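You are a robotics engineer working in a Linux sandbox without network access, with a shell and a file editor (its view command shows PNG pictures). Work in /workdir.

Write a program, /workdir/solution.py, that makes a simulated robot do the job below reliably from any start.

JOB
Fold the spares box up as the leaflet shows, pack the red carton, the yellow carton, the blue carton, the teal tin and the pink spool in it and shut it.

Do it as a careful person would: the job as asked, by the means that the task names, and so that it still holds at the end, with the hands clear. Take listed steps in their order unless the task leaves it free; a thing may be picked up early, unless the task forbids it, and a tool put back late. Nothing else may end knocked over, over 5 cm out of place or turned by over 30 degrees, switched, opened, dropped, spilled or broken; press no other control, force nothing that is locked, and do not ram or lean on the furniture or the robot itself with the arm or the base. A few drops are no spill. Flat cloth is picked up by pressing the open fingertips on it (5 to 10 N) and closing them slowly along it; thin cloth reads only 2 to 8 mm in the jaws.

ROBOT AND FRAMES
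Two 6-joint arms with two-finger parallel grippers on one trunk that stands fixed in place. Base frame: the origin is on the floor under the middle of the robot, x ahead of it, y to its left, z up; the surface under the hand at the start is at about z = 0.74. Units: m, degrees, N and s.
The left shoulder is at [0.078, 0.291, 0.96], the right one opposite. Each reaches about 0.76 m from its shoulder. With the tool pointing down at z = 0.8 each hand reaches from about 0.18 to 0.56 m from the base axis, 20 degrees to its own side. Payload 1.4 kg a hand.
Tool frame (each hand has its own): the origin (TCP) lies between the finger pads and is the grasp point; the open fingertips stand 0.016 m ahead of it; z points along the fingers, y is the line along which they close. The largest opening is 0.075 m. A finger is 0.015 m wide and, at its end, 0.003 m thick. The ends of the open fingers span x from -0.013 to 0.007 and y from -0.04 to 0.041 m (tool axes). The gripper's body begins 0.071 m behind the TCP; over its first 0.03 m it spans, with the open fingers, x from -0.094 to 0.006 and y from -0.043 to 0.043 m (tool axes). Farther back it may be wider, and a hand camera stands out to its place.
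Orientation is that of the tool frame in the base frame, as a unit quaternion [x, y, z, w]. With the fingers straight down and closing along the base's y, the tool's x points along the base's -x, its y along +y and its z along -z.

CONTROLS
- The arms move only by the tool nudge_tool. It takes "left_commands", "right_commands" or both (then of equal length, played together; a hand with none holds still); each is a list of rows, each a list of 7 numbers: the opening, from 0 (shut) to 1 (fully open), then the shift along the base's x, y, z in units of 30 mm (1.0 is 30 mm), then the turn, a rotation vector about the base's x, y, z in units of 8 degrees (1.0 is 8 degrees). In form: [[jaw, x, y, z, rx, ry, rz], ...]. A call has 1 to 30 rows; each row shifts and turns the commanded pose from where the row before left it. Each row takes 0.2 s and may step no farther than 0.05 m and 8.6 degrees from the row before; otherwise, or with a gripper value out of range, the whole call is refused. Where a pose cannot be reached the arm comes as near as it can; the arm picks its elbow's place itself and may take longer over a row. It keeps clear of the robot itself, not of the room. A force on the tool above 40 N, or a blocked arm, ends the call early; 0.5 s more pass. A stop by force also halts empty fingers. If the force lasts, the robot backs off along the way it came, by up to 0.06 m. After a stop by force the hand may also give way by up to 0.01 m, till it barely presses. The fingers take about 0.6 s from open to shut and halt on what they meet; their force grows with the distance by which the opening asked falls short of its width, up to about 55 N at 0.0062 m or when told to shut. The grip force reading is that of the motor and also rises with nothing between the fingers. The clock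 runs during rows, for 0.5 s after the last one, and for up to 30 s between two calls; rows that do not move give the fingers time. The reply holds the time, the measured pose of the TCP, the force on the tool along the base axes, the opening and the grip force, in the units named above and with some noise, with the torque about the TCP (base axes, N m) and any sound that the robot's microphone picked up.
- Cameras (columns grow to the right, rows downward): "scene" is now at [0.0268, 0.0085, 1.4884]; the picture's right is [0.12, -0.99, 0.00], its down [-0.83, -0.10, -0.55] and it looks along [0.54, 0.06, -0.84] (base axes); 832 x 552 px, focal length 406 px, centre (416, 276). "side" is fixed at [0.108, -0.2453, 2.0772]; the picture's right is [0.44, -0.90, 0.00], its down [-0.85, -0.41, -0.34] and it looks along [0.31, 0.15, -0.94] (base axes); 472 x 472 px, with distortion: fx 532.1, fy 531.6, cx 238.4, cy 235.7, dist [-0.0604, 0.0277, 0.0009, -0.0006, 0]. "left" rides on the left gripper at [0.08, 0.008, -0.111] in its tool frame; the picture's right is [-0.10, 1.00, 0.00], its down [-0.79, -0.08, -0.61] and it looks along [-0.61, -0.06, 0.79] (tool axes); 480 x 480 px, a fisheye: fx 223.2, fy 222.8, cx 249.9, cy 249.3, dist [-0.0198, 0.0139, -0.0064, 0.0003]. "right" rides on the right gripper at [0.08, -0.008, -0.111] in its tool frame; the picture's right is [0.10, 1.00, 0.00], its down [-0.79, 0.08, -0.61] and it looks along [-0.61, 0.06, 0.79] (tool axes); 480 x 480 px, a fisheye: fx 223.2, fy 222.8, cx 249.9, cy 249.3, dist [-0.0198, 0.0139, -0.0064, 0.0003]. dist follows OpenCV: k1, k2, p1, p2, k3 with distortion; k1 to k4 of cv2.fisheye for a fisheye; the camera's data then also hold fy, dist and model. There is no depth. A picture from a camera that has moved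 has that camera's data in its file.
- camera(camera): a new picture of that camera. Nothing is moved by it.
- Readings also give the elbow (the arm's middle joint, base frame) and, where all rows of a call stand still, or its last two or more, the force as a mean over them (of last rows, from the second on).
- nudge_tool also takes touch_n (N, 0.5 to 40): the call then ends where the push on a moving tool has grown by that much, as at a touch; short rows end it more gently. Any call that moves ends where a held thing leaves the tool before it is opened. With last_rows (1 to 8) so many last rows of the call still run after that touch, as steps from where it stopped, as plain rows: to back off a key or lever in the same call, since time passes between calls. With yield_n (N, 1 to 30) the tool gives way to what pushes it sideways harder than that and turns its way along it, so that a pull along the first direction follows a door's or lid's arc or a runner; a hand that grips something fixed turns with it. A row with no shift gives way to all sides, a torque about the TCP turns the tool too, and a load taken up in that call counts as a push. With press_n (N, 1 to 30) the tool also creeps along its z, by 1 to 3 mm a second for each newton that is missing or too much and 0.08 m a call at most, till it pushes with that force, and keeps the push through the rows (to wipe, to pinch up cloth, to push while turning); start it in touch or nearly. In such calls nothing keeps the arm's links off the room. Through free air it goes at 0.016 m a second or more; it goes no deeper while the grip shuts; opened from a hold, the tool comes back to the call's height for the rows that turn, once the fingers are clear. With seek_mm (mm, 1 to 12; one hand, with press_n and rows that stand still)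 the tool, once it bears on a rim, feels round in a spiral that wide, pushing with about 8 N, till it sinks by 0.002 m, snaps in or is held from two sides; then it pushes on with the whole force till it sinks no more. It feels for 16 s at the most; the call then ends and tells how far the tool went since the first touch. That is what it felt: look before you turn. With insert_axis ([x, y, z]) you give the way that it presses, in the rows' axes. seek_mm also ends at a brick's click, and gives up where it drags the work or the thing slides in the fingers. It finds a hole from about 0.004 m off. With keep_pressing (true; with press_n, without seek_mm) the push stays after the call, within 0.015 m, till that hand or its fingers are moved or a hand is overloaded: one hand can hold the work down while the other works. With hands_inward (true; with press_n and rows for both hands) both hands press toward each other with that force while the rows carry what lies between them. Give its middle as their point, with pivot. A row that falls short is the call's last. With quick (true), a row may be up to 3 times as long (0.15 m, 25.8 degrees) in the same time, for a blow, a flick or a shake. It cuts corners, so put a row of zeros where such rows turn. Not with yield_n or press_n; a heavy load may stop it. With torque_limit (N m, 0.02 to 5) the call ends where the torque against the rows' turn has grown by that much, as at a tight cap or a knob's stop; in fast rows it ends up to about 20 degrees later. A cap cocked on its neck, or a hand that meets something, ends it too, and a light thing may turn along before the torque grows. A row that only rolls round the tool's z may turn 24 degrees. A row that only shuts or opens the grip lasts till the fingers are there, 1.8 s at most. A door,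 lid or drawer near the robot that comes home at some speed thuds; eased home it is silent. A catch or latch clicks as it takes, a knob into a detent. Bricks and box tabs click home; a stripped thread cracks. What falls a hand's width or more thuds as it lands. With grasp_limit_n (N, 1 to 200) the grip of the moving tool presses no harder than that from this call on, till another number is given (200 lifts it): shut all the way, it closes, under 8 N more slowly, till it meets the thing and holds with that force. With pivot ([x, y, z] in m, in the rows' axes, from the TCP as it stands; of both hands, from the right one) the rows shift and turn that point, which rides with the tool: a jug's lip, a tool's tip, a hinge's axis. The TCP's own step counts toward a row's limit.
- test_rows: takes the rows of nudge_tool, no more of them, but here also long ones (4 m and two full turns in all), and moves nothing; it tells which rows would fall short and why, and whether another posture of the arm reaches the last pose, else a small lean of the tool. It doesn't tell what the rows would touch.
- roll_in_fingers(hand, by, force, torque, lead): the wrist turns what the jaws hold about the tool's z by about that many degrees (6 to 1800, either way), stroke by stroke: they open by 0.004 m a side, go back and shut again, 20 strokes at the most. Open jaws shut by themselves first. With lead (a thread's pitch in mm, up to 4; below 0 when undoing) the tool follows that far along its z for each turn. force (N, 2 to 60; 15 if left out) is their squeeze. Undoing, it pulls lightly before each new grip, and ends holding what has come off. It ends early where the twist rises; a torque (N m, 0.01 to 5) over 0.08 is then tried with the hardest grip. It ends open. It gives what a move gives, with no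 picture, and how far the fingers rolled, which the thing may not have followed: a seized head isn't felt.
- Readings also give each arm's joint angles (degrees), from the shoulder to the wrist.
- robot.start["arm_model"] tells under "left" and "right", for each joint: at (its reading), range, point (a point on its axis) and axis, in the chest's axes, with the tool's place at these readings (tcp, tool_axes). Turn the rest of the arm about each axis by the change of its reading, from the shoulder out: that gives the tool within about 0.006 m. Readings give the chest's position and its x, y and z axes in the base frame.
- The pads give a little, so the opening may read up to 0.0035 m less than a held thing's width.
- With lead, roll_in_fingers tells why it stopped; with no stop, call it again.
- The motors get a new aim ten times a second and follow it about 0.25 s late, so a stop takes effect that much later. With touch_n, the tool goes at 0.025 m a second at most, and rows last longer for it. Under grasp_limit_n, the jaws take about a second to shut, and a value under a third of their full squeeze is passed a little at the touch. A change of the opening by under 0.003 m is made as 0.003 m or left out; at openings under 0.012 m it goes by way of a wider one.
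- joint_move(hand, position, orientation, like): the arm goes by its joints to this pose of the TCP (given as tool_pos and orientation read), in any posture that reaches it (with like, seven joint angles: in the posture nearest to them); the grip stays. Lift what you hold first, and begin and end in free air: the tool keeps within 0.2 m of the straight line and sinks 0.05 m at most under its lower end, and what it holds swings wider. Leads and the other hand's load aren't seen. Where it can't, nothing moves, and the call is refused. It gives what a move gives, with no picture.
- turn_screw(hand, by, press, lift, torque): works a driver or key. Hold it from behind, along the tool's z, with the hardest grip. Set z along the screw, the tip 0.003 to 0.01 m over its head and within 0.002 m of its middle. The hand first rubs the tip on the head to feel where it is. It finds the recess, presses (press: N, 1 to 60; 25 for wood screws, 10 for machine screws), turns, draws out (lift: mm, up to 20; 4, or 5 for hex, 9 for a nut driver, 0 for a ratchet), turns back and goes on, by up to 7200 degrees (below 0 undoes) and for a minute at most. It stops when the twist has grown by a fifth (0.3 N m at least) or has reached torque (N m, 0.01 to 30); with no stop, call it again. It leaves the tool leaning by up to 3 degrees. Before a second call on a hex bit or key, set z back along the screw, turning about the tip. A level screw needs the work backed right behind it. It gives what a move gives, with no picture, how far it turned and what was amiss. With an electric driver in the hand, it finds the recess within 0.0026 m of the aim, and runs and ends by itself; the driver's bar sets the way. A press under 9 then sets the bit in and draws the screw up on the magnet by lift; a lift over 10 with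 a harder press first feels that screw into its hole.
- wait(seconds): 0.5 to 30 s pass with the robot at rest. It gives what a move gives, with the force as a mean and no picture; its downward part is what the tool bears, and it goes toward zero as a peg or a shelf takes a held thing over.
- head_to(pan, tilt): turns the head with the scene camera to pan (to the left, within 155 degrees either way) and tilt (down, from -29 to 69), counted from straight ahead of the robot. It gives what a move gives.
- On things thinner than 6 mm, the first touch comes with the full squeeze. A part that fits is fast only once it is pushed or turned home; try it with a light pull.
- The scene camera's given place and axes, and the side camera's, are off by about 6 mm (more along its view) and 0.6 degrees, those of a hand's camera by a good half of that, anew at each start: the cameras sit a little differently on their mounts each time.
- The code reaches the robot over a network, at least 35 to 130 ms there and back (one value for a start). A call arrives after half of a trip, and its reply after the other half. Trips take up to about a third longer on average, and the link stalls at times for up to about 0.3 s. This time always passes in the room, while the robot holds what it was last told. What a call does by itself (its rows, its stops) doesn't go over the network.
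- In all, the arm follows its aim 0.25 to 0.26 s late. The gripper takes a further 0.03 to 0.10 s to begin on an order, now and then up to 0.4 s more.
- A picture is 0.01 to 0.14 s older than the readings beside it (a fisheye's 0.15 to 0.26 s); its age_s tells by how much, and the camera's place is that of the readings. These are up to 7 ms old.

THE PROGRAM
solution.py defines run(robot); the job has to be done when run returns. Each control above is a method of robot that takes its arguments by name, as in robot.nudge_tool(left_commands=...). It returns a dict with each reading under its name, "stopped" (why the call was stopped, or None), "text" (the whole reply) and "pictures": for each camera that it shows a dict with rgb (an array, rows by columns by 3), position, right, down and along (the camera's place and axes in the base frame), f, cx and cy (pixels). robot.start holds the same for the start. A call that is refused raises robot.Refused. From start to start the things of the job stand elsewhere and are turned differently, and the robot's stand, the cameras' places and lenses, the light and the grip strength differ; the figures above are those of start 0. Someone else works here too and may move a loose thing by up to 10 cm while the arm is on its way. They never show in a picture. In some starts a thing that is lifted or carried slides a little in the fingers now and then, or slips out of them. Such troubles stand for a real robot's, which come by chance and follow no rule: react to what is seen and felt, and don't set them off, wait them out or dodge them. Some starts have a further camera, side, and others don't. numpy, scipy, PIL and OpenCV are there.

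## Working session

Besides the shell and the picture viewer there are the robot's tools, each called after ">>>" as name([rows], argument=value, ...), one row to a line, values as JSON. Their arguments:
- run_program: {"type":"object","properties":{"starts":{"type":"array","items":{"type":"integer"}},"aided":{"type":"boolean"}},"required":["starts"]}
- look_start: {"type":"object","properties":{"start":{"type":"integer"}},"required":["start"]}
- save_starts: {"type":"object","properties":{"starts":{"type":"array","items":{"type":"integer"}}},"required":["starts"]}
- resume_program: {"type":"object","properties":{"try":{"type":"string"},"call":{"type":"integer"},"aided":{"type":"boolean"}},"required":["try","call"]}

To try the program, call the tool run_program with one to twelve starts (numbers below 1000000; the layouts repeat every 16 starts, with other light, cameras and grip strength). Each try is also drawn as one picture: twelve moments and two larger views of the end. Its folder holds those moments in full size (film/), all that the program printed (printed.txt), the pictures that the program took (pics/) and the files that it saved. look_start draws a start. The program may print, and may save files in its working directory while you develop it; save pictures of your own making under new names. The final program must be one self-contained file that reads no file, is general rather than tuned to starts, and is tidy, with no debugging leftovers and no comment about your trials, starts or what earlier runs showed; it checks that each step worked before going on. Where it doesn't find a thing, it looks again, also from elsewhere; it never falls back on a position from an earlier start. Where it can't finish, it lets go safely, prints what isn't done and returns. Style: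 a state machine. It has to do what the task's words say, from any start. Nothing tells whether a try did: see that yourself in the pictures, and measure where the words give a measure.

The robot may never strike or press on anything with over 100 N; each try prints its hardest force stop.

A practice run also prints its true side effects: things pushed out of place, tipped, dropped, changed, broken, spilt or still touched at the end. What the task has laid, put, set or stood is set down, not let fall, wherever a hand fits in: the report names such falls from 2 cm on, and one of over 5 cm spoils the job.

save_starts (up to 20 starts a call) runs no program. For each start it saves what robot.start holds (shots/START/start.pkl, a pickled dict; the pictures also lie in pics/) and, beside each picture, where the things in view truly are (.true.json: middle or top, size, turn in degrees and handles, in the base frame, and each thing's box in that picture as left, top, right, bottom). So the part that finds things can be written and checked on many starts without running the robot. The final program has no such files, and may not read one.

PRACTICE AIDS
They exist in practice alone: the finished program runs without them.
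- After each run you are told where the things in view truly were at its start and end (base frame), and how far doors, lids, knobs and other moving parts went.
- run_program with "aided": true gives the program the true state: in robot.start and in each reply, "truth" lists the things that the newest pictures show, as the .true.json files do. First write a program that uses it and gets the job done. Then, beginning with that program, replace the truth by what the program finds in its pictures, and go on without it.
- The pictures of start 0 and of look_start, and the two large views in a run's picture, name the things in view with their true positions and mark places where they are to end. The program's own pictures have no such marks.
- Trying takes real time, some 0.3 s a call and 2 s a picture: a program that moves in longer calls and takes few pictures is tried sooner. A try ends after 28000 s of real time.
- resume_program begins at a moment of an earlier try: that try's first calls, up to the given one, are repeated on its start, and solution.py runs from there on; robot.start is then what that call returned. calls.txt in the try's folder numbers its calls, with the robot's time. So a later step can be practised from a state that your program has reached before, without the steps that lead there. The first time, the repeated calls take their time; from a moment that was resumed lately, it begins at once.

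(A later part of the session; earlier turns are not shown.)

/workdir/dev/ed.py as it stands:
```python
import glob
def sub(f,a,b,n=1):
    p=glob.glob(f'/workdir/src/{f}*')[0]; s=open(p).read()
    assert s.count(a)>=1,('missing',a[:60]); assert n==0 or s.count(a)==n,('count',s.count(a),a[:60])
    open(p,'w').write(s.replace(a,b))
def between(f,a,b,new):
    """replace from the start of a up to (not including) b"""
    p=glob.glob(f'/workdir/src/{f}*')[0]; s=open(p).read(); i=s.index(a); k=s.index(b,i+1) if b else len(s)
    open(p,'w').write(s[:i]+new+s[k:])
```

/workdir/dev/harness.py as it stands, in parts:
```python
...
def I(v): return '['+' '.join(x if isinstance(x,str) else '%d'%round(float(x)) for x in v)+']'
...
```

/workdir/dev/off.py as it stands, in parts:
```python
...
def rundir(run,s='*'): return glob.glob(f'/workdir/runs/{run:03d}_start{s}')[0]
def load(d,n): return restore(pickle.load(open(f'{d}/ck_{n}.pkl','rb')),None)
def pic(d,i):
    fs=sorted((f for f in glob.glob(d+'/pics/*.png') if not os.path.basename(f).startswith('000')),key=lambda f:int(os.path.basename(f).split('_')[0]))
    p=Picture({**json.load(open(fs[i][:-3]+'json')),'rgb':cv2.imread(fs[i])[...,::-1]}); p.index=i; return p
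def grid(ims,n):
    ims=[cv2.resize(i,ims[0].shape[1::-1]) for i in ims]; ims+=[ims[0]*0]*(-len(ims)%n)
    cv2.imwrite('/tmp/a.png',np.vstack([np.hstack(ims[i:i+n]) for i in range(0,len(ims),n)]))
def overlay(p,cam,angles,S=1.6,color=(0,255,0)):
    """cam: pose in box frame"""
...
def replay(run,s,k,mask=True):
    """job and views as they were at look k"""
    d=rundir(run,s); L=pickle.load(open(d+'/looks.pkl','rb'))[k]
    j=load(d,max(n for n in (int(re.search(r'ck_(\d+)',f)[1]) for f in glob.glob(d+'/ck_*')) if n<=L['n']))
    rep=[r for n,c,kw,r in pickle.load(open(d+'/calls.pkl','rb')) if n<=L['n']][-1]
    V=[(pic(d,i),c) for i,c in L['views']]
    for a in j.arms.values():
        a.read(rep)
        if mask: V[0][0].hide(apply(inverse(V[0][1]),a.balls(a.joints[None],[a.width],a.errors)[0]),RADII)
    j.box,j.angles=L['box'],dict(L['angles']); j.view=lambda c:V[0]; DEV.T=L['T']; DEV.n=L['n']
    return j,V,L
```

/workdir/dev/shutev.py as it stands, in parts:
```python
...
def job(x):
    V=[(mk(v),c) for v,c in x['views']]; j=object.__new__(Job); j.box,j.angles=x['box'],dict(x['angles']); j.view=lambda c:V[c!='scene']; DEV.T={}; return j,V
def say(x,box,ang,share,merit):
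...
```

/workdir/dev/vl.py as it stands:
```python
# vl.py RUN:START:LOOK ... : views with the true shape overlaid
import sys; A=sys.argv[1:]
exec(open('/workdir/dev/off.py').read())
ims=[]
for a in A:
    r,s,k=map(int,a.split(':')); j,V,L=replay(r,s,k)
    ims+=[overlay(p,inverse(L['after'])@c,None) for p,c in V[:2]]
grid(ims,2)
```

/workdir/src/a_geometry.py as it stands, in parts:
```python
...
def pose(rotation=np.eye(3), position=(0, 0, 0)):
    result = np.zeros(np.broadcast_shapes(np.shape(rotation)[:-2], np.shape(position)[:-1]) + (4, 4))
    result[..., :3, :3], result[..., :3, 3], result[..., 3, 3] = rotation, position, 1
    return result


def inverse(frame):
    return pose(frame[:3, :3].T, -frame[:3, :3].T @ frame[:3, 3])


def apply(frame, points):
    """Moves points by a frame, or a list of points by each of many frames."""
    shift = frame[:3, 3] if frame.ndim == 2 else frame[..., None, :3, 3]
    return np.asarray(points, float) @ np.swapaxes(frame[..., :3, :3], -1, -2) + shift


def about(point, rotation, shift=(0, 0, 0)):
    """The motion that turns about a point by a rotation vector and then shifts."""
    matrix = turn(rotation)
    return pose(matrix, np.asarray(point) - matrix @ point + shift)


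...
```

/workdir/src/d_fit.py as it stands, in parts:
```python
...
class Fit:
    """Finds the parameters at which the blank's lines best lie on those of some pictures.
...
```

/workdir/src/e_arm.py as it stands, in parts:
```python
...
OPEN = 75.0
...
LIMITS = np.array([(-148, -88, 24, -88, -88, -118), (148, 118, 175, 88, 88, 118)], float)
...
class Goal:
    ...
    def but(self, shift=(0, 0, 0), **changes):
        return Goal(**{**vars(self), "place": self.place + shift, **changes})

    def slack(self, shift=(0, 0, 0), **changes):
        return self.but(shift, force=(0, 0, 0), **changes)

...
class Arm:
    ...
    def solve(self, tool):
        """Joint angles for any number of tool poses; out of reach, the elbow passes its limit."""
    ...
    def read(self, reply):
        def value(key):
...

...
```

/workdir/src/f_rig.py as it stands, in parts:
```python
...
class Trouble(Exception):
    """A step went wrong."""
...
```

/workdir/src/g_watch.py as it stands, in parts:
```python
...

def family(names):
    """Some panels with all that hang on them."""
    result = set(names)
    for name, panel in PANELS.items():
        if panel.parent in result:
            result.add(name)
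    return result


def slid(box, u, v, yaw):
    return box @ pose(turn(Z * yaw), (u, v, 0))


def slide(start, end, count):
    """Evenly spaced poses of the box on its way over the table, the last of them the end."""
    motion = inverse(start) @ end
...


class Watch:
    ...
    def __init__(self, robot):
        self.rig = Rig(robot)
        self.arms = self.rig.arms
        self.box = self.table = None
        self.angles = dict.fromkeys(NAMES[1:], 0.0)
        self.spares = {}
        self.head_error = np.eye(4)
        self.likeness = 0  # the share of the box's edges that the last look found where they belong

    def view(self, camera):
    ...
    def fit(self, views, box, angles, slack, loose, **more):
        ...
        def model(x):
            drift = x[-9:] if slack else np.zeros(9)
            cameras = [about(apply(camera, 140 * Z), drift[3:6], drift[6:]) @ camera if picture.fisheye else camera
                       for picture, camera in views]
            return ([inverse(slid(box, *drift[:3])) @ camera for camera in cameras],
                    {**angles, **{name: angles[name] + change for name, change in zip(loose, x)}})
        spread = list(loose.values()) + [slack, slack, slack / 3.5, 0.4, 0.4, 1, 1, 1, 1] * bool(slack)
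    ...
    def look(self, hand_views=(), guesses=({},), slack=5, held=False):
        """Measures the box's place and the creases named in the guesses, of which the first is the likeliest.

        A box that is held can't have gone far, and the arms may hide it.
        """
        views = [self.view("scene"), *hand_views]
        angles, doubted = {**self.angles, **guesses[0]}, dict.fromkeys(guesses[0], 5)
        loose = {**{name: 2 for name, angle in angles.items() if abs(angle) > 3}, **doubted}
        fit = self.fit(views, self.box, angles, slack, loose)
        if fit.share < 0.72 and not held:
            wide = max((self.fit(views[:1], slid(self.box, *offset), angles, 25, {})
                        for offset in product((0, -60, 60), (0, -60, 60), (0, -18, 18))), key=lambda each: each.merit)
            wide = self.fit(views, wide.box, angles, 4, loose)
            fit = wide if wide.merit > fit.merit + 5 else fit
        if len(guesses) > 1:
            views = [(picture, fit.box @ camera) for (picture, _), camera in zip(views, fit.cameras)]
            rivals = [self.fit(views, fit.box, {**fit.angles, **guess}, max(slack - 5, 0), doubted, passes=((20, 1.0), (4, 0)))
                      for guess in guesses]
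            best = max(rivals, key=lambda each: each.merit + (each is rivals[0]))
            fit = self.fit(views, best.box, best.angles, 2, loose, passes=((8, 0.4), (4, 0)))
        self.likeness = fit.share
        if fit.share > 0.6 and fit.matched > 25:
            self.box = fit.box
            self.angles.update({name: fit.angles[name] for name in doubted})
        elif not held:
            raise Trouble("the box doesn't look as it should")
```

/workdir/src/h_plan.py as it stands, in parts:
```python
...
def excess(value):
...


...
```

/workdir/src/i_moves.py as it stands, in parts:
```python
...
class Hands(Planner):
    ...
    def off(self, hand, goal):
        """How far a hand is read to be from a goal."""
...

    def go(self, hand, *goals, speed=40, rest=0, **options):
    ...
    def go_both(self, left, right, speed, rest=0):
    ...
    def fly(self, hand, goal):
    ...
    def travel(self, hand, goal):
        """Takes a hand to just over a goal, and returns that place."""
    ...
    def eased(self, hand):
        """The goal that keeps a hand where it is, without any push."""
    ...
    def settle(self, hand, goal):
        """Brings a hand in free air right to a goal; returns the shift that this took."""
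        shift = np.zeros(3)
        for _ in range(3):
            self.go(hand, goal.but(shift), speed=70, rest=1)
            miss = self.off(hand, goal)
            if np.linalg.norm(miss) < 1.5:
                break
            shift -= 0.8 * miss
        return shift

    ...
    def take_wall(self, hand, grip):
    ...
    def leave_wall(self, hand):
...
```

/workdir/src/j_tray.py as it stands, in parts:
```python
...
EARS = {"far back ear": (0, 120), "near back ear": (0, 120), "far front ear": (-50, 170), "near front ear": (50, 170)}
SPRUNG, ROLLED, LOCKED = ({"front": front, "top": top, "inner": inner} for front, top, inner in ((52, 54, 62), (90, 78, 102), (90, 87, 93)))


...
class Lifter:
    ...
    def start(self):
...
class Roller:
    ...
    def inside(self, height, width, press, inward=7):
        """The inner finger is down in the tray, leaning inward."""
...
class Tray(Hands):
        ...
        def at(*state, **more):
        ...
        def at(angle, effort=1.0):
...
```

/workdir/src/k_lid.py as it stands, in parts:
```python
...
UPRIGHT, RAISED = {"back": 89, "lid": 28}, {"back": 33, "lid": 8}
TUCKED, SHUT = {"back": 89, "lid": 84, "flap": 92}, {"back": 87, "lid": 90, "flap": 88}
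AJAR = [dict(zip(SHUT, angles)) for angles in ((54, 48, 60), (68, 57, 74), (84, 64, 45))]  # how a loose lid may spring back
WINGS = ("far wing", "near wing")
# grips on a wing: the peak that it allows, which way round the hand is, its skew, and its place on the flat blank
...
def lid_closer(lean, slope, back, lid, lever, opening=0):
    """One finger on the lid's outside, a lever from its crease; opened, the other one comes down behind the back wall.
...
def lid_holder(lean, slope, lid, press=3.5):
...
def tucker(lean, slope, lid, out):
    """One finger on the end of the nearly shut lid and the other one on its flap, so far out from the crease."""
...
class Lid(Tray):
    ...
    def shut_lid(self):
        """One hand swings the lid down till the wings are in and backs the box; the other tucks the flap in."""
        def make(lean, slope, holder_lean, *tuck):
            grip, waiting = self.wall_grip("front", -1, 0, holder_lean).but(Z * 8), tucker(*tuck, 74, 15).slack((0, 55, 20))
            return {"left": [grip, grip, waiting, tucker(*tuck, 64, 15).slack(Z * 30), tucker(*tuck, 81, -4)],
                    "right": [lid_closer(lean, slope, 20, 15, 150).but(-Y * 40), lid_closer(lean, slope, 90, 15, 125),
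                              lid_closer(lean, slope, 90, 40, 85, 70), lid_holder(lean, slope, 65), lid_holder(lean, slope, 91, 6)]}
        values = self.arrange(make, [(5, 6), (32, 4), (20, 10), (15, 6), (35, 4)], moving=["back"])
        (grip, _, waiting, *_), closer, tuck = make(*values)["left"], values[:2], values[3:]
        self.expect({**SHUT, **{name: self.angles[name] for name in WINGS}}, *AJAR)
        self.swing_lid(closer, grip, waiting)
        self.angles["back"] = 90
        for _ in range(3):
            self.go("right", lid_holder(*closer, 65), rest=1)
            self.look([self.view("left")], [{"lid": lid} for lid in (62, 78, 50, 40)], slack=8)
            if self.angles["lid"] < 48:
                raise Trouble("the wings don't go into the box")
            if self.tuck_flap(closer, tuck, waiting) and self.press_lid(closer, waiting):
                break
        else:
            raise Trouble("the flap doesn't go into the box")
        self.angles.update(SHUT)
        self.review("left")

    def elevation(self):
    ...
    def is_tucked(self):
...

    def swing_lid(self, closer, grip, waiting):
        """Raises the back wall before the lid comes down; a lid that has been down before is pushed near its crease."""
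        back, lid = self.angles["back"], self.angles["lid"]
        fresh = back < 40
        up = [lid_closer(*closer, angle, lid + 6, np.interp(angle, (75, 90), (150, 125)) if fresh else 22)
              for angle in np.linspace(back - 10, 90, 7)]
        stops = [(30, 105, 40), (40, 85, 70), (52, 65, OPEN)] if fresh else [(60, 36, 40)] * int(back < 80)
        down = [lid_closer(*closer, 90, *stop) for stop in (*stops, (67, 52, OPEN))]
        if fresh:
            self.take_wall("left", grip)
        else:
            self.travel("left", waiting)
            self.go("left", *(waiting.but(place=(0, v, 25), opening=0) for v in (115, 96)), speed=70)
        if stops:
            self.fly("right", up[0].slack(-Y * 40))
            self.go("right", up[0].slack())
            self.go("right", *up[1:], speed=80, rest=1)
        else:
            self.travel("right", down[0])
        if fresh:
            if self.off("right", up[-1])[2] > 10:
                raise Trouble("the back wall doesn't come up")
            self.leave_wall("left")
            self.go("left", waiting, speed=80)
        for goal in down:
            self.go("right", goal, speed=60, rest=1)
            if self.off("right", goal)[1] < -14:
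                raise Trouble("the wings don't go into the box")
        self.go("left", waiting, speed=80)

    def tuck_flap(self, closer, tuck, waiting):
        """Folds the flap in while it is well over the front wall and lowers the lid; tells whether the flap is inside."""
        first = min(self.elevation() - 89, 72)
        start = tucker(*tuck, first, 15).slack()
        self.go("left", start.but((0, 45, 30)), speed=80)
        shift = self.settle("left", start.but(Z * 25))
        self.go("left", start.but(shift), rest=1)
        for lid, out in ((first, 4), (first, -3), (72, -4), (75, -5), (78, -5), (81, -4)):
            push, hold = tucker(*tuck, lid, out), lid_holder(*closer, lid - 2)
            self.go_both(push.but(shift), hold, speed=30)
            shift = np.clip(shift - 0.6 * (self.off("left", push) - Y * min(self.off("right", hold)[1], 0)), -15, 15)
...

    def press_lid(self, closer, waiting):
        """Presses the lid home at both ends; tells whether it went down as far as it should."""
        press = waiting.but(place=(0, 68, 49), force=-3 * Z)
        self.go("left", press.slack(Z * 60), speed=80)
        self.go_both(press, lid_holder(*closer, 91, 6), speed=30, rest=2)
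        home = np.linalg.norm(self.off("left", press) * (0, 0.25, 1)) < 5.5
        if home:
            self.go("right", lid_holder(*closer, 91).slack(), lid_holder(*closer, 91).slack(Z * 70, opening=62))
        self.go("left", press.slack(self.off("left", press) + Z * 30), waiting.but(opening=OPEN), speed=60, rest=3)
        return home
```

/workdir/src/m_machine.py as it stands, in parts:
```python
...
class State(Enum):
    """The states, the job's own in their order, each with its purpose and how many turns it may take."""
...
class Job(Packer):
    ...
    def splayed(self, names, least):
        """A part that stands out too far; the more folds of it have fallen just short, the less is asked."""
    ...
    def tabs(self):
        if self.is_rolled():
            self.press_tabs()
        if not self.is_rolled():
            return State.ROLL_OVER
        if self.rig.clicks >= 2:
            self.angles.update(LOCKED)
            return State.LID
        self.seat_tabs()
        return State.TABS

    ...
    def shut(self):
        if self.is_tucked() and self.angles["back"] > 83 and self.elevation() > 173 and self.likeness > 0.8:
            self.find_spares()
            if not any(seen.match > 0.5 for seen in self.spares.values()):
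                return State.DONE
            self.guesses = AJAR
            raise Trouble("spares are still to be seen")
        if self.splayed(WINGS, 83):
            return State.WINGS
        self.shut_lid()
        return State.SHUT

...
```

```bash
cd /workdir; python3 - <<'E'
exec(open('/workdir/dev/ed.py').read())
sub('g_','''{name: angles[name] + change for name, change in zip(loose, x)}''','''{name: min(angles[name] + change, STOPS.get(name, 180)) for name, change in zip(loose, x)}''')
sub('g_','''

def family(names):''','''STOPS = {"front": 90.5, "back": 90.5}  # the sides let these walls go no farther


def family(names):''')
sub('g_','''if abs(angle) > 3}, **doubted}
        fit = self.fit(views, self.box, angles, slack, loose)
''','''if abs(angle) > 3 and name not in self.rigid}, **doubted}
        fit = self.fit(views, self.box, angles, slack, loose)
        if fit.share < 0.8:
            fit = max(fit, *(self.fit(views, self.box, {**angles, **guess}, 1.5 * slack, loose) for guess in guesses), key=merit)
''')
sub('g_','key=lambda each: each.merit)','key=merit)')
sub('g_','''def slid(box''','''def merit(fit):
    return fit.merit


def slid(box''')
sub('g_','''        self.spares = {}
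''','''        self.rigid = ()  # the creases that can no longer move
        self.spares = {}
''')
sub('j_','''((52, 54, 62), (90, 78, 102), (90, 87, 93)))
''','''((52, 54, 62), (89.5, 78, 102), (89.5, 88, 92)))
TRAY = {**LOCKED, **dict.fromkeys(family(["near side", "far side"]), 89.5)}
''')
sub('m_','''            self.angles.update(LOCKED)
''','''            self.angles.update(TRAY)
            self.rigid = tuple(TRAY)
''')
E
sed -n 1,12p src/g_watch.py; sed -i "s/j.box,j.angles=x\['box'\],dict(x\['angles'\]);/j.box,j.angles,j.rigid=x['box'],{**x['angles'],**TRAY},TRAY;/" dev/shutev.py; sed -i "s/j.box,j.angles=L\['box'\],dict(L\['angles'\]);/j.box,j.angles=L['box'],dict(L['angles']); j.rigid=TRAY if list(State).index(j.stage)>6 and 'front' not in L['guesses'][0] else {}; j.angles.update(j.rigid);/" dev/off.py
cat > /tmp/x1.py <<'E'
def do(j,V,x):
    if x['kind']=='end': return j.look(V[1:],x['guesses'],x['slack'])
    G=[(63,74),(84,92),(45,72),(54,74),(72,74),(79,70),(85,48),(92,88)]
    if x['kind']=='tuck': G[:2]=G[1::-1]
    j.look(V[1:],[dict(back=88.5,lid=l,flap=f) for l,f in G],8,True)
E
python3 dev/shutev.py /tmp/x1.py truth| cut -c1-130
```

```text
# ---------------------------------------------------------------- keeping track of the box

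PARKED = {"left": Goal((290, 450, 930), stance(30, 15), OPEN), "right": Goal((230, -570, 950), stance(-55, 20), OPEN)}
STOPS = {"front": 90.5, "back": 90.5}  # the sides let these walls go no farther


def family(names):
    """Some panels with all that hang on them."""
    result = set(names)
    for name, panel in PANELS.items():
        if panel.parent in result:
            result.add(name)
(89, 39, 137) end* tilt0 T[89 92 87] e[0 1 0] BW87 L91 Fl87 0.91 m41  | e[0 0 0] BW89 L92 Fl87 0.92 m43
(94, 39, 93) tuck* tilt0 T[90 88 92] e[0 2 1] BW90 L78 Fl91 0.85 m40  | e[0 0 0] BW90 L86 Fl91 0.92 m40
(94, 39, 95) tuck tilt0 T[89 90 90] e[-1 2 1] BW90 L97 Fl88 0.93 m33  | e[-1 1 0] BW89 L89 Fl90 0.94 m41
(97, 47, 86) half tilt0 T[87 92 86] e[0 2 -1] BW85 L86 Fl93 0.84 m28  | e[1 1 0] BW87 L94 Fl86 0.95 m27
(97, 47, 87) tuck tilt0 T[87 93 86] e[0 2 0] BW86 L93 Fl55 0.94 m36  | e[0 2 0] BW87 L94 Fl86 0.95 m33
(97, 47, 88) half tilt0 T[87 93 86] e[0 4 -1] BW84 L87 Fl93 0.85 m28  | e[0 2 0] BW87 L94 Fl86 0.91 m26
(97, 47, 89) tuck tilt0 T[87 93 86] e[0 5 0] BW83 L99 Fl88 0.91 m34  | e[0 2 0] BW87 L94 Fl86 0.93 m32
(97, 47, 90) half tilt0 T[87 93 86] e[0 3 -1] BW85 L86 Fl92 0.87 m27  | e[0 1 0] BW87 L94 Fl86 0.91 m27
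8 bad of 117 1.6s
```

```bash
cd /workdir; grep "^@" runs/097_start19/log.txt | tail -12 | tr '\n' ';'; ./sh1 97 19 flap 3 40; ./sh1 97 19 recover 7 12;  sed -n '1,84p' src/i_moves.py
```

```text
@ 843 shut t=1929;@ 854 recover t=1949;@ 864 shut t=1974;@ 865 recover t=1974;@ 870 shut t=1985;@ 870 wings t=1985;@ 909 wings t=2098;@ 909 flap t=2098;@ 916 recover t=2116;@ 926 recover t=2138;@ 932 recover t=2150;@ 936 recover t=2160;@ 909 flap t=2098
= bend back 0.5/0 [front -1 1 28 -4 30 1 -1] at [363 -199 31]  
912 look 104 154 0.93 d[0 0 0] err[1 -5 0] 
913 tak3 L[28 88 22] off[0 -1 4] F[-1 4 3] w39.8 
914 clo1 L[28 88 22] off[-1 0 0] F[1 0 2] w8.7 g36 FW=90 IW=95 box=[362 -196 31]
915 ben22 L[28 88 22] off[-1 0 0] F[0 0 5] w9.0 g37 
! 916 ["right hand out of reach, approached as far as the arm can: row 17 (row 17: the arm can't take that pose from this posture; shor
# TROUBLE a hand fell short of its way play<move<fly<bend<fold_flap
@ 916 recover t=2116
916 let6 L[27 88 22]off[0 0 0]F[0 -1 5] R[-135 23 576]off[0 0 0]F[-1 -1 1] 
! 921 ['right hand out of reach, approached as far as the arm can: row 8 (row 8: joint 4 at its end (1 is at the shoulder); short by 0.
! 926 ['right hand out of reach, approached as far as the arm can: row 1 (row 1: joint 4 at its end (1 is at the shoulder); short by 0.
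# TROUBLE a hand fell short of its way play<move<fly<park<review
# ---------------------------------------------------------------- moves that many steps share

SIGNS = ((1,), (-1,))
WORK_SPOT = vec(410, -160)  # where both hands reach the box best


def face_grip(point, heading, flip, opening=0):
    """A grip on a flat panel's two faces, with the fingers pointing along heading."""
    return Goal(point, np.array([np.cross(flip * Z, heading), flip * Z, heading]).T, opening)


def presser(u, v, yaw, lean, force):
    """Open fingers that press the card on the table."""
    return Goal((u, v, CARD), upright(yaw, -lean * vec(cos(yaw), sin(yaw))), 60, force=force)


class Hands(Planner):
    """Moves of the hands, with goals in the box frame."""

    def __init__(self, robot):
        super().__init__(robot)
        self.guesses = [{}]

    def here(self, hand):
        return self.arms[hand].goal.moved(inverse(self.box))

    def off(self, hand, goal):
        """How far a hand is read to be from a goal."""
        return apply(inverse(self.box), self.arms[hand].at(goal.anchor)) - goal.place

    def go(self, hand, *goals, speed=40, rest=0, **options):
        self.rig.move({hand: [goal.moved(self.box) for goal in goals]}, speed, rest, **options)

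    def go_both(self, left, right, speed, rest=0):
        self.rig.move({"left": [left.moved(self.box)], "right": [right.moved(self.box)]}, speed, rest)

    def fly(self, hand, goal):
        self.rig.move({hand: self.route(hand, goal.moved(self.box))}, 160, rest=1, free=True, grasp_limit_n=FULL_GRIP)

    def rise(self, hand):
        start = self.here(hand).slack()
        clear = self.above(hand, start)
        if clear.place[2] > start.place[2]:
            with suppress(Shortfall):
                self.go(hand, start, clear, speed=90)

    def headroom(self, hand):
        return self.leeway(hand, self.above(hand, self.here(hand)))

    def travel(self, hand, goal):
        """Takes a hand to just over a goal, and returns that place."""
        self.rise(hand)
        self.fly(hand, self.above(hand, goal))
        return self.here(hand)

    def eased(self, hand):
        """The goal that keeps a hand where it is, without any push."""
        arm = self.arms[hand]
        return Goal(arm.at(), arm.tool[:3, :3], arm.goal.opening).moved(inverse(self.box))

    def withdraw(self, hand):
        """Opens a hand and draws it back along its fingers."""
        arm, eased = self.arms[hand], self.eased(hand)
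        opened = eased.but(opening=min(arm.width + 14, OPEN))
        way = [goal for goal in map(opened.back, (12, 24, 36)) if room(arm.posture(goal.moved(self.box))) > 2]
        self.go(hand, eased, opened, rest=2)
        if way and self.leeway(hand, opened) < 0:
            self.go(hand, *way)

    def is_parked(self, hand):
        return np.linalg.norm(self.arms[hand].at() - PARKED[hand].place) < 50

    def park(self, *hands):
        for hand in sorted(hands, key=self.headroom, reverse=True):
            if not self.is_parked(hand):
                self.rise(hand)
                self.fly(hand, PARKED[hand].moved(inverse(self.box)))

    def look_out(self, u, v):
        """Takes the left hand to where its camera has a view from over a place."""
        def make(yaw, lean, *place):
            return {"left": [Goal(place, stance(yaw, lean), OPEN)]}
        goal, = make(*self.choose(make, [(-45, 40), (20, 15), (u, 30), (v, 30), (130, 10)]).values)["left"]
        self.travel("left", goal)
```

```bash
cd /workdir; cat src/h_plan.py; sed -n '38,150p' src/f_rig.py; python3 - <<'E'
import pickle
C=pickle.load(open('/workdir/runs/097_start19/calls.pkl','rb'))
for n,c,kw,r in C:
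    if n in (915,916,921): print(n,r['right_joint angles'],[l[:330] for l in r['text'].split('\n') if 'reach' in l])
E
```

```text
# ---------------------------------------------------------------- choosing postures and routes

DECK_EDGE, DECK_TOP, SHOULDER_RADIUS, SHOULDER_TOP = 169.0, 875.0, 62.0, 1050.0
KEEP_OUT = 140.0  # the robot lets no arm be aimed nearer to its foot
RIMS = [np.vstack([np.linspace(a, b, 1 + int(np.linalg.norm(b - a) / 40), endpoint=False)
                   for a, b in zip(panel.outline, np.roll(panel.outline, -1, axis=0))]) for panel in PANELS.values()]


def excess(value):
    return np.maximum(value, 0)


def body_gap(points, foot=90):
    """How far points are from the robot's deck, its shoulders and a radius about the feet of its arms."""
    x, y, z = np.moveaxis(points, -1, 0)
    radius = np.hypot(x - 60, np.abs(y) - 300)
    out = np.array([np.minimum(np.maximum(x - DECK_EDGE, np.abs(y) - 436), radius - foot), radius - SHOULDER_RADIUS])
    up = np.array([z - DECK_TOP, z - SHOULDER_TOP])
    return (np.hypot(excess(out), excess(up)) - np.sqrt(excess(-out) * excess(-up))).min(0)


def block_gap(points, blocks):
    """How far points are from the nearest of some blocks, each a frame with its least and greatest corner."""
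    gap = np.full(points.shape[:-1], 999.0)
    for frame, least, greatest in blocks:
        local = apply(inverse(frame), points)
        out = np.maximum(least - local, local - greatest)
        gap = np.minimum(gap, np.sqrt((excess(out) ** 2).sum(-1)) + np.minimum(out.max(-1), 0))
    return gap


def arm_gap(left, right):
    return (np.linalg.norm(left[:, :, None] - right[:, None], axis=-1) - RADII - RADII[:, None]).min((1, 2))


def descend(residuals, x):
    """Damped Gauss-Newton steps toward the least sum of squares."""
    misfit = residuals(x)
    for _ in range(25):
        slopes = np.array([(residuals(x + step) - misfit) / 0.01 for step in 0.01 * np.eye(len(x))])
        tries = [x] + [x - share * np.linalg.solve(slopes @ slopes.T + damping * np.eye(len(x)), slopes @ misfit)
                       for damping, share in ((0.1, 1), (1, 0.5), (10, 1), (10, 0.25), (200, 1), (200, 0.1), (4000, 1))]
        before = misfit @ misfit
        x, misfit = min(((each, residuals(each)) for each in tries), key=lambda pair: pair[1] @ pair[1])
        if misfit @ misfit > 0.99 * before - 0.03:
            break
    return x


class Plan:
    def __init__(self, values, box, cost, fault):
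        self.values, self.box, self.cost, self.fault = values, box, cost, fault


class Planner(Watch):
    """Chooses how the hands stand for a step, where the box should lie for it, and ways through the air."""

    def __init__(self, robot):
        super().__init__(robot)
        self.packed = []

    def raised_panels(self, moving=()):
        frames = panel_frames(self.angles)
        return [(frames[name], vec(*panel.corners.min(0), 0), vec(*panel.corners.max(0), CARD)) for name, panel in PANELS.items()
                if name not in family(moving) and apply(frames[name], panel.outline)[:, 2].max() > 12]

    def spare_blocks(self, but):
        return [(seen.frame, -vec(*seen.size[:2] / 2, 99), seen.size * (0.5, 0.5, 1))
                for name, seen in self.spares.items() if name not in but]

    def hand_faults(self, paths, box, panels, spares):
        """By how much the hands' goals come too near the joints' limits, the robot, the table and what is on it."""
        faults, balls, caution = {}, [], 7 * min(self.rig.shortfalls, 4)
        for hand in filter(paths.get, HANDS):
            arm, goals = self.arms[hand], [goal.moved(box) for goal in paths[hand]]
            joints, aims = arm.postures(goals)
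            openings = [goal.opening for goal in goals]
            true, aimed = arm.balls(joints, openings, arm.errors), arm.balls(aims, openings, 0 * arm.errors)
            balls.append((true, aimed))
            over = arm.joints_for(goals[0].but(Z * excess(TABLE_Z + 75 - goals[0].place[2])).tool)
            gap = np.min([block_gap(apply(inverse(box), true), panels), block_gap(true, spares), self.table.gap(true)], axis=0) - RADII
            faults.update({
                (hand, "over"): excess([6 - room(over)]),
                (hand, "joints"): excess(9 - np.minimum(room(joints), room(aims) + 4)),
                (hand, "nod"): 1.5 * excess(joints[:, 3] + arm.errors[3] + 6 - NOD_STOP),
                (hand, "give"): 0.1 * excess(np.linalg.norm(aimed[:, -1] - true[:, -1], axis=1) - 0.8 * FARTHEST_AIM),
                (hand, "body"): 0.5 * excess(np.maximum(12 - body_gap(true), 15 + caution - body_gap(aimed, KEEP_OUT)) + RADII).max(1),
                (hand, "table"): 0.5 * excess(TABLE_Z + 18 - (true[..., 2] - RADII)[:, :-10].min(1)),
                (hand, "things"): 0.5 * excess(np.maximum(14 - gap[:, :-10].min(1), 5 - gap[:, -10:].min(1)))})
        for kind, (left, right) in enumerate(zip(*balls)) if len(balls) == 2 else ():
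            faults["arms", kind] = 0.25 * excess(32 + caution - arm_gap(left, right))
        faults["edge"] = 0.5 * excess(self.table.edge + 18 - apply(box, paths.get("on table", [(0, 0, 0)]))[:, 0])
        return faults

    def box_faults(self, way, rim, rising, margin):
        """By how much the box, at the end of a way or on it, comes too near the robot, the table's ends and other things."""
        points, (x, y, _) = apply(way, rim), apply(way[-1], [(0, 60, 0), (0, -90, 0), (0, 0, 0)]).T
        gaps = vec(x.min() - self.table.edge - 78, self.table.left - 90 - y.max(), y[2] - self.table.right)
        around = np.min([np.where(rising, body_gap(points), 99), self.table.gap(points),
                         block_gap(points, self.spare_blocks(self.packed)) - 12], axis=0).min(1)
        return 0.8 * excess(np.r_[margin - gaps, margin - around[-1], -around[:-1]])

    def choose(self, make, values, options=((),), moving=(), freedom=(), also_at=(), hint=None):
        """The best plan for make(*option, *values), which gives the hands' goals in the box frame.

        Each value is given as (usual, leeway), and so are the box's x, y and yaw in freedom if it may be moved.
        The search begins at the hint, an earlier plan, if there is one.
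        """
        home, count = self.box, len(values)
        usual, leeway = np.array([*values, *freedom], float).T
        panels, frames = self.raised_panels(moving), panel_frames(self.angles)
        spares = self.spare_blocks([*moving, *self.packed] if freedom or also_at else moving)
        rim = np.vstack([apply(frames[name], points) for name, points in zip(NAMES, RIMS)])
        rising = (rim[:, 2] > 12) | np.repeat([name in family(moving) for name in NAMES], [len(points) for points in RIMS])

        def residuals(x, option):
            chosen = usual + leeway * x
            self.box = slid(pose(position=Z * TABLE_Z), *chosen[count:]) if freedom else home
            paths = make(*option, *chosen[:count])
            faults = [fault for box in (self.box, *also_at) for fault in self.hand_faults(paths, box, panels, spares).values()]
            if not also_at:
                faults.append(self.box_faults(slide(home, self.box, 4 if freedom else 1), rim, rising, 10 * bool(freedom)))
            return np.concatenate([x, x ** 3 / 4, [paths.get("toll", 0)], *faults])

        def size(start):
            return np.linalg.norm(residuals(*start))
        random, plans = np.random.default_rng(0), []
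        spread = np.r_[np.full(count, 0.6), np.full(len(freedom), 0.9)]
        draws = [0 * spread, *random.normal(0, spread, (70 if freedom else 12, len(spread)))]
        ranked = sorted((sorted(((x, option) for x in draws), key=size) for option in options), key=lambda starts: size(starts[0]))
        starts = [starts[rank] for rank in range(8) for starts in ranked[:6]][:16 if freedom else 8]
        if hint:
            starts.insert(0, ((hint.values[-count:] - usual) / leeway, hint.values[:-count]))
        for x, option in starts:
            x = descend(lambda x: residuals(x, option), x)
            misfit = residuals(x, option)
            plans.append(Plan((*option, *(usual + leeway * x)[:count]), self.box, misfit @ misfit / 2, misfit[2 * len(x) + 1:].max()))
            if min(plan.cost for plan in plans) < 0.6 * len(plans):
                break
        self.box = home
        return min(plans, key=lambda plan: plan.cost)

    def margins(self, hand, joints, opening):
        """By how much postures of an arm are clear enough for a flight, in each of several respects."""
        arm, mate, openings = self.arms[hand], self.arms[other(hand)], np.full(len(joints), opening)
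        true, aimed, panels = arm.balls(joints, openings, arm.errors), arm.balls(joints, openings, 0 * arm.errors), self.raised_panels()
        gaps = [body_gap(aimed, KEEP_OUT) - 15, self.table.gap(true) - 14,
                block_gap(apply(inverse(self.box), true), panels) - 14, true[..., 2] - TABLE_Z - (66 if panels else 40)]
        apart = np.minimum(arm_gap(true, mate.balls(mate.joints[None], [mate.width], mate.errors)),
                           arm_gap(aimed, mate.balls(mate.aim[None], [mate.width], 0 * mate.errors)))
        return np.array([*(gaps - RADII).min(-1), 3 * (room(joints) - 3), 2 * (apart - 30)])

    def leeway(self, hand, goal):
        """By how much a hand at a goal in the box frame is clear enough for a flight."""
        return self.margins(hand, self.arms[hand].posture(goal.moved(self.box))[None], goal.opening).min()

    def above(self, hand, goal):
        """The lowest place straight over a goal from which the hand can fly."""
        goals = [goal.slack(Z * lift) for lift in range(0, 130, 6)]
        joints = self.arms[hand].postures([each.moved(self.box) for each in goals])[0]
        return goals[(np.minimum(self.margins(hand, joints, goal.opening).min(0), 5) - np.arange(len(goals))).argmax()]

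    def route(self, hand, goal):
        """Goals in the base frame by way of which an arm's joints get clear to a goal."""
        arm, random = self.arms[hand], np.random.default_rng(self.rig.shortfalls)
        straight, opening = np.linspace(arm.aim, arm.posture(goal), 4), max(goal.opening, arm.width)
        ends = np.minimum(self.margins(hand, straight[[0, -1]], opening) - 3, 0)
        needed = ends @ [np.interp(np.arange(36), (2, 14), (1, 0)), np.interp(np.arange(36), (21, 33), (0, 1))]
        best, shortfall = straight, np.full(36, np.inf)
        for attempt in range(250):
            way = best + random.normal(0, random.uniform(2, 18), (4, 6)) * vec(0, 1, 1, 0)[:, None] * (attempt > 0)
            joints = np.vstack([np.linspace(a, b, 12) for a, b in zip(way, way[1:])])
            short = excess(needed - self.margins(hand, joints, opening)).max(0)
            if short @ short < shortfall @ shortfall:
                best, shortfall = way, short
            if shortfall.max() < 2:
                break
        if shortfall.max() > 16:
            raise Cramped(f"no free way for the {hand} hand")
        tools = arm.true_tool(best[1:3], arm.errors)
        return [Goal(apply(tool, TIP), tool[:3, :3], goal.opening) for tool in tools] + [goal]


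class Rig:
    """Moves the hands to true poses and takes pictures."""

    def __init__(self, robot):
        self.robot = robot
        self.arms = {hand: Arm(hand, robot.start) for hand in HANDS}
        self.head = 1000 * np.asarray(robot.start["pictures"]["scene"]["position"])
        self.clicks = self.shortfalls = 0
        self.carrying = False

    def call(self, control, **arguments):
        try:
            reply = getattr(self.robot, control)(**arguments)
        except self.robot.Refused as refusal:
            raise Trouble(f"refused: {refusal}") from None
        if "left_tool_pos" in reply:
            for arm in self.arms.values():
                arm.read(reply)
        self.clicks += sum(line.count("click") for line in reply.get("text", "").splitlines() if line.startswith("heard"))
        return reply

    def picture(self, camera):
        picture = Picture(self.call("camera", camera=camera)["pictures"][camera])
        if camera in HANDS:
            arm = self.arms[camera]
            arm.joints = arm.solve(picture.pose @ inverse(arm.nominal_mount))
        return picture

    def face(self, place):
        """Turns the head toward a place."""
        sight = np.asarray(place) - self.head
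        tilt = atan(-sight[2], np.hypot(*sight[:2]))
        self.call("head_to", pan=float(bearing(sight)), tilt=float(min(tilt, 68)))

    def move(self, paths, speed=120.0, rest=0, free=False, **options):
        """Takes each hand through its goals, at a speed in mm/s: in straight lines or, in free air, by its joints."""
        arms = {hand: self.arms[hand] for hand in paths}
        tracks = {hand: [(arm.aim - arm.lead, arm.goal)] for hand, arm in arms.items()}
        for ends in zip(*paths.values()):
            legs, count = {}, 1
            for (hand, arm), end in zip(arms.items(), ends):
                (aim, start), end_aim = tracks[hand][-1], arm.posture(end)
                if room(end_aim) < -3:
                    raise Trouble(f"the {hand} hand can't reach its place")
                way = max(np.linalg.norm(apply(arm.chain(end_aim)[0] - arm.chain(aim)[0], TIP)),
                          abs(end.opening - start.opening) / 2, (np.abs(end_aim - aim) * (6, 6, 6, 3.5, 3.5, 3.5)).max(),
                          4.5 * np.linalg.norm(rotvec(end.axes @ start.axes.T)))
                legs[hand], count = (aim, start, end_aim, end), max(count, int(np.ceil(way / (0.2 * speed))))
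            for hand, (aim, start, end_aim, end) in legs.items():
                for share in np.arange(1, count + 1) / count:
                    goal = start.toward(end, share)
                    tracks[hand].append((aim + (end_aim - aim) * share if free else arms[hand].posture(goal), goal))
        self.play({hand: self.ahead(arms[hand], track + track[-1:] * rest) for hand, track in tracks.items()}, options)
        for arm in arms.values() if free else ():
            drift = arm.joints + arm.lead - arm.aim
            arm.aim = arm.aim + drift - 0.7 * np.clip(drift, -0.6, 0.6)

    @staticmethod
    def ahead(arm, track):
        """A track with each joint's aim ahead by as much as friction holds it back."""
        result = [(arm.aim, arm.goal)]
        for (before, _), (joints, goal) in zip(track, track[1:]):
            arm.lead = np.clip(arm.lead + joints - before, -LAG, LAG)
            result.append((np.clip(joints + arm.lead, *LIMITS), goal))
        return result

    def rows(self, hand, track):
        poses = self.arms[hand].chain(np.array([joints for joints, _ in track]))[0]
        return np.array([[np.clip(goal.opening / OPEN, 0, 1), *(b[:3, 3] - a[:3, 3]) / 30, *rotvec(b @ inverse(a)) / 8]
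                         for a, b, (_, goal) in zip(poses, poses[1:], track[1:])])

    def play(self, tracks, options):
        """Sends tracks of joint aims as rows, and takes them up again after a harmless stop."""
        stops = 0
        while len(next(iter(tracks.values()))) > 1:
            rows = {hand: self.rows(hand, track[:31]) for hand, track in tracks.items()}
            steps = np.vstack(list(rows.values()))
            if np.linalg.norm(steps[:, 1:4], axis=1).max() > 1.6 or np.linalg.norm(steps[:, 4:], axis=1).max() > 1.06:
                tracks = {hand: track[:1] + [step for a, b in zip(track, track[1:]) for step in (((a[0] + b[0]) / 2, b[1]), b)]
                          for hand, track in tracks.items()}
                continue
            reply = self.call("nudge_tool", **{f"{hand}_commands": rows[hand].tolist() for hand in rows}, **options)
            stop, done = reply["stopped"], len(steps) // len(rows)
            done = min(done, int(re.search(r"row (\d+)|$", stop or reply["text"].partition("out of reach")[2])[1] or done))
            resting = {hand: (arm.aim, arm.goal) for hand, arm in self.arms.items() if hand not in tracks}
            for hand, arm in self.arms.items():
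                if hand in tracks:
                    arm.aim, arm.goal = tracks[hand][done]
                if stop or f"{hand} hand out of reach" in reply["text"] and np.linalg.norm(arm.goal.force) < 2:
                    arm.aim_here(arm.goal.opening)
            if "out of reach" in reply["text"]:
                self.shortfalls += 1
                raise Shortfall("a hand fell short of its way")
            if stop:
                stops += 1
                if stops > 3 or not self.is_harmless(stop, resting):
                    raise Trouble(stop)
                self.press_again(resting)
            tracks = {hand: [(self.arms[hand].aim, self.arms[hand].goal)] + track[done + (not stop):] for hand, track in tracks.items()}

    def is_harmless(self, stop, resting):
        """Whether a stop only tells that a card's edge has left the fingers, or of a jolt to a hand that holds the card down."""
        if "left the tool" in stop:
            return not self.carrying
        return any(f"({hand} hand)" in stop and goal.force[2] < -10 for hand, (_, goal) in resting.items())

    def press_again(self, resting):
        """Gives a resting hand back the push that a stop has taken from it."""
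        for hand, (aim, goal) in resting.items():
            if goal.force.any():
                self.play({hand: [(joints, goal) for joints in np.linspace(self.arms[hand].aim, aim, 9)]}, {})


915 [-58.1, -0.8, 0.0, 108.7, 51.8, 89.8, -3.9] []
916 [2.3, -59.9, 0.0, 105.8, 34.5, 81.4, 33.5] ["right hand out of reach, approached as far as the arm can: row 17 (row 17: the arm can't take that pose from this posture; short by 0.025 m and 6.0 degrees)"]
921 [21.3, -61.0, 0.0, 105.4, 87.5, 92.2, 44.1] ['right hand out of reach, approached as far as the arm can: row 8 (row 8: joint 4 at its end (1 is at the shoulder); short by 0.03 m and 7.0 degrees)']
```

```bash
cd /workdir; grep -n "^LIMITS" -A2 src/e_arm.py; grep -n "^def room" -A4 src/e_arm.py; sed -n '/def solve/,/def joints_for/p' src/e_arm.py | head -40; python3 - <<'E'
import pickle,glob,numpy as np
J={'left':[], 'right':[]}
for d in glob.glob('/workdir/runs/09[47]*'):
    for n,c,kw,r in pickle.load(open(d+'/calls.pkl','rb')):
        if 'reach' in r['text']: print(d[-10:],n,[l[50:150] for l in r['text'].split('\n') if 'reach' in l]) if '_start19' not in d else 0
        if '_start19' in d: continue
        for h in J:
            if h+'_joint angles' in r: J[h].append(r[h+'_joint angles'])
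for h in J: print(h,np.min(J[h],0),np.max(J[h],0))
S=pickle.load(open(glob.glob('/workdir/shots/0/start.pkl')[0],'rb')); print([j['range'] for j in S['arm_model']['right']['joints']] if 'joints' in S['arm_model']['right'] else S['arm_model']['right'])
E
```

```text
7:LIMITS = np.array([(-148, -88, 24, -88, -88, -118), (148, 118, 175, 88, 88, 118)], float)
8-LAG = vec(0.1, 0.27, 0.15, 0.13, 0.14, 0.13)  # by how much friction keeps each joint behind its aim
9-NOD_STOP = 84.0
21:def room(joints):
22-    """By how many degrees postures stay clear of the joints' limits."""
23-    return np.minimum(joints - LIMITS[0], LIMITS[1] - joints).min(-1)
24-
25-
    def solve(self, tool):
        """Joint angles for any number of tool poses; out of reach, the elbow passes its limit."""
        axes = tool[..., :3, :3]
        wrist = tool[..., :3, 3] + axes @ WRIST - self.base
        swing = bearing(wrist)
        m = spin(Z, -swing) @ axes
        slope = atan(m[..., 0, 2], m[..., 2, 2]) % 360
        out, up = np.hypot(wrist[..., 0], wrist[..., 1]) - self.offset - CUFF * sin(slope), wrist[..., 2] - CUFF * cos(slope)
        span = np.hypot(out, up)
        lift = atan(out, up) - acos((self.upper ** 2 + span ** 2 - self.fore ** 2) / (2 * self.upper * span))
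        bend = acos((span ** 2 - self.upper ** 2 - self.fore ** 2) / (2 * self.upper * self.fore)) + FOREARM_KINK
        bend = bend - np.maximum(span - self.upper - self.fore, 0)
        return np.stack([swing, lift, bend, slope - lift - bend, acos(m[..., 1, 2]) - 90, atan(m[..., 1, 0], m[..., 1, 1])], -1)

    def read(self, reply):
        def value(key):
            return np.array(reply[f"{self.name}_{key}"], float)
        self.joints = self.solve(pose(Rotation.from_quat(value("orientation")).as_matrix(), 1000 * value("tool_pos")))
        self.width, self.grip, self.force = 1000 * float(value("grip_width")), float(value("grip_force")), value("ft_force")

    def aim_here(self, opening):
        """Takes the measured pose as the commanded one."""
        self.aim, self.lead = self.joints.copy(), np.zeros(6)
        self.goal = Goal(self.at(), self.tool[:3, :3], min(opening, OPEN))

    def skew(self, errors):
        return about(self.WORK_CENTRE, errors[12:15], errors[15:])

    def true_tool(self, joints, errors):
        return self.skew(errors) @ self.chain(joints + errors[:6])[0]

    def mount(self, errors):
        return self.nominal_mount @ pose(turn(errors[6:9]), errors[9:12])

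    @property
    def tool(self):
        return self.true_tool(self.joints, self.errors)

    @property
    def camera(self):
left [ -37.8   -9.6    0.    21.9  -58.4   34.8 -110. ] [ 69.2  78.2   0.  153.1  82.3 122.  112.9]
right [ -81.5  -52.3    0.    26.7  -27.3   28.  -111. ] [ 58.6  76.9   0.  165.   83.7 167.9 110.8]
{'at': [32.84, 18.95, 0.0, 88.77, 72.39, 89.77, 32.76], 'range': [[-148.0, 173.0], [-88.0, 118.0], [0.0, 0.0], [2.0, 175.0], [-88.0, 88.0], [2.0, 178.0], [-118.0, 118.0]], 'point': [[0.06, -0.3, -0.0409], [0.0768, -0.2891, 0.0], [0.0768, -0.2891, 0.0], [0.1488, -0.2426, 0.2497], [0.3602, -0.1062, 0.2323], [0.3933, -0.0848, 0.1582], [0.36, -0.1062, 0.123]], 'axis': [[0.0, 0.0, 1.0], [-0.5423, 0.8402, 0.0], [0.0, 0.0, 0.0], [-0.5423, 0.8402, 0.0], [-0.5423, 0.8402, 0.0], [-0.8402, -0.5423, 0.0019], [-0.0037, 0.0023, -1.0]], 'slides': [False, False, False, False, False, False, False], 'tcp': [0.3155, -0.1059, -0.0078], 'tool_axes': [[-1.0, -0.0014, 0.0037], [-0.0014, 1.0, 0.0023], [-0.0037, 0.0023, -1.0]]}
```

```bash
cd /workdir; python3 - <<'E'
import pickle,glob,numpy as np
m=[]
for d in glob.glob('/workdir/runs/09[47]*'):
    if '_start19' in d: continue
    m.append(min(r[h+'_joint angles'][1]+r[h+'_joint angles'][3]/2 for n,c,kw,r in pickle.load(open(d+'/calls.pkl','rb')) for h in('left','right')))
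print(np.round(sorted(m)))
exec(open('/workdir/dev/ed.py').read())
sub('e_','''    """By how many degrees postures stay clear of the joints' limits."""
    return np.minimum(joints - LIMITS[0], LIMITS[1] - joints).min(-1)''','''    """By how many degrees postures stay clear of the joints' limits, and of having the wrist over the shoulder."""
    return np.minimum(np.minimum(joints - LIMITS[0], LIMITS[1] - joints).min(-1), joints[..., 1] + joints[..., 2] / 2 - 5)''')
sub('k_','''TUCKED, SHUT = {"back": 89, "lid": 84, "flap": 92}, {"back": 87, "lid": 90, "flap": 88}
AJAR = [dict(zip(SHUT, angles)) for angles in ((54, 48, 60), (68, 57, 74), (84, 64, 45))]  # how a loose lid may spring back
''','''SHUT = {"back": 88.5, "lid": 91, "flap": 88}
# how a loose lid may spring back, and how a lid may stand while it is held down
AJAR = [dict(zip(SHUT, angles)) for angles in ((53, 50, 74), (53, 50, 45), (68, 57, 74), (84, 64, 45))]
HELD = [{**SHUT, "lid": lid, "flap": flap}
        for lid, flap in ((45, 72), (54, 74), (63, 74), (72, 74), (74, 48), (79, 70), (84, 92), (85, 48), (92, 88))]
''')
between('k_','''        self.angles["back"] = 90
''','''        self.angles.update(SHUT)''','''        for _ in range(3):
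            ease = self.hold_ajar(closer)
            if (self.is_tucked() or self.tuck_flap(closer, ease, tuck, waiting)) and self.press_lid(closer, waiting):
                break
        else:
            raise Trouble("the flap doesn't go into the box")
''')
between('k_','    def swing_lid','    def press_lid','''    def swing_lid(self, closer, grip, waiting):
        """Raises the back wall before the lid comes down; a lid that has been down before is pushed near its crease.

        The left hand first holds the front wall down, and then stands before it so that the box can't slide.
        """
        back, lid = self.angles["back"], self.angles["lid"]
        fresh = back < 40
        up = [lid_closer(*closer, angle, lid + 6, np.interp(angle, (75, 90), (150, 125)) if fresh else 22)
              for angle in np.linspace(back - 10, 90, 7)]
        stops = [(30, 105, 40), (40, 85, 70), (52, 65, OPEN)] if fresh else [(60, 36, 40)] * int(back < 74)
        down = [lid_closer(*closer, 90, *stop) for stop in (*stops, (64, 52, OPEN))]
        backstop = [waiting.but(place=(0, v, 25), opening=0) for v in (115, 96)]
        if fresh:
            self.take_wall("left", grip)
        else:
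            self.travel("left", waiting)
            self.go("left", *backstop, speed=70)
        if stops:
            self.fly("right", up[0].slack(-Y * 40))
            self.go("right", up[0].slack())
            self.go("right", *up[1:], speed=80, rest=1)
        else:
            self.travel("right", down[0])
        if fresh:
            if self.off("right", up[-1])[2] > 10:
                raise Trouble("the back wall doesn't come up")
            self.leave_wall("left")
            self.go("left", waiting, *backstop, speed=70)
        for goal in down:
            self.go("right", goal, speed=60, rest=1)
            if self.off("right", goal)[1] < -14:
                raise Trouble("the wings don't go into the box")
        self.go("left", backstop[0], waiting, speed=80)

    def see_lid(self, likeliest):
        self.look([self.view("left")], sorted(HELD, key=lambda guess: abs(guess["lid"] - likeliest)), slack=8, held=True)
        if self.likeness < 0.65:
            raise Trouble("the lid doesn't look as it should")

    def hold_ajar(self, closer):
        """Holds the lid with its wings in the box and its flap well over the front wall; returns by how much the hold was eased."""
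        ease = 0
        for _ in range(3):
            self.go("right", lid_holder(*closer, 63 - ease), rest=1)
            self.see_lid(63)
            lid = self.elevation() - 90
            if lid < 50:
                raise Trouble("the wings don't go into the box")
            if self.is_tucked() or 56 < lid < 70 and self.angles["flap"] > 56:
                return ease
            ease += np.clip(lid - 65, -8, 10)
        raise Trouble("the flap doesn't stand as it should")

    def tuck_flap(self, closer, ease, tuck, waiting):
        """Folds the flap in and lowers the lid, unless the flap fails to give; tells whether the flap is inside."""
        first = self.elevation() - 87.5
        start = tucker(*tuck, first, 15).slack()
        self.go("left", start.but((0, 45, 30)), speed=80)
        shift = self.settle("left", start.but(Z * 25))
        self.go("left", start.but(shift), rest=1)
        for lid, out in ((first, 4), (first, -3), (72, -4), (75, -5), (78, -5), (81, -4)):
            push, hold = tucker(*tuck, lid, out), lid_holder(*closer, lid - 4 - ease)
            self.go_both(push.but(shift), hold, speed=30)
            miss = self.off("left", push) - Y * min(self.off("right", hold)[1], 0)
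            if np.linalg.norm(excess(miss[1:])) > 13:
                break
            shift = np.clip(shift - 0.6 * miss, -15, 15)
        else:
            self.go("right", lid_holder(*closer, 84), speed=30, rest=1)
        self.go("left", tucker(*tuck, lid, 30).slack(Z * 25), waiting, speed=50, rest=1)
        self.see_lid(lid + 3)
        return self.is_tucked()

''')
sub('m_','self.angles["back"] > 83 and','self.angles["back"] > 81 and')
sub('m_','''        if self.splayed(WINGS, 83):
            return State.WINGS
''','''        if not self.is_tucked() and (self.splayed(WINGS, 83) or self.angles["flap"] < 60):
            return State.WINGS
''')
E
cat > /tmp/c.py <<'E'
exec(open('/workdir/dev/off.py').read())
d=rundir(97,33); j=load(d,30); arm=j.arms['right']; ims=[]
fs=sorted((f for f in glob.glob(d+'/pics/*.png') if not os.path.basename(f).startswith('000')),key=lambda f:int(os.path.basename(f).split('_')[0]))
idx=[i for i,f in enumerate(fs) if 'right' in f][:12]
arm.errors=np.array([-1,1.2,.9,-4.7,-1.1,4.2,.1,0,.1,-2.2,-.3,1,-.2,-1.7,-.1,-2.2,-8.3,13.4])
for i in idx:
    p=pic(d,i); arm.joints=arm.solve(p.pose@inverse(arm.nominal_mount))
    camera,tip=inverse(j.box)@arm.camera,apply(inverse(j.box),arm.at())
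    fit=Fit([p],lambda x:([about(tip,x[:3],x[3:])@camera],{}),[3,3,3,12,12,8],passes=((55,1.0),(25,0.4),(6,0),(4,0)))
    print(fit.matched,'%.2f'%fit.share,I(fit.x),end=' | '); ims.append(cv2.resize(overlay(p,fit.cameras[0],{}),None,fx=.7,fy=.7))
grid(ims[:6],3)
E
python3 /tmp/c.py
```

```text
[19. 22. 22. 23. 24. 28. 29. 29. 29. 29. 30. 31. 33. 35. 35. 36. 36. 36.
 37. 38. 53.]
69 0.76 [0 0 0 0 -2 -1] | 103 0.65 [0 0 0 -1 2 0] | 77 0.75 [0 0 0 2 -4 1] | 162 0.82 [0 0 0 -1 0 -1] | 91 0.67 [0 0 0 -1 0 -1] | 91 0.71 [0 0 0 -2 2 0] | 50 0.60 [0 0 0 -1 2 -1] | 130 0.71 [0 0 0 -1 0 -1] | 76 0.67 [0 0 0 -2 1 0] | 71 0.78 [0 0 0 -1 0 -1] | 70 0.67 [0 0 0 -1 3 1] | 81 0.71 [0 0 0 0 2 0] | 
```

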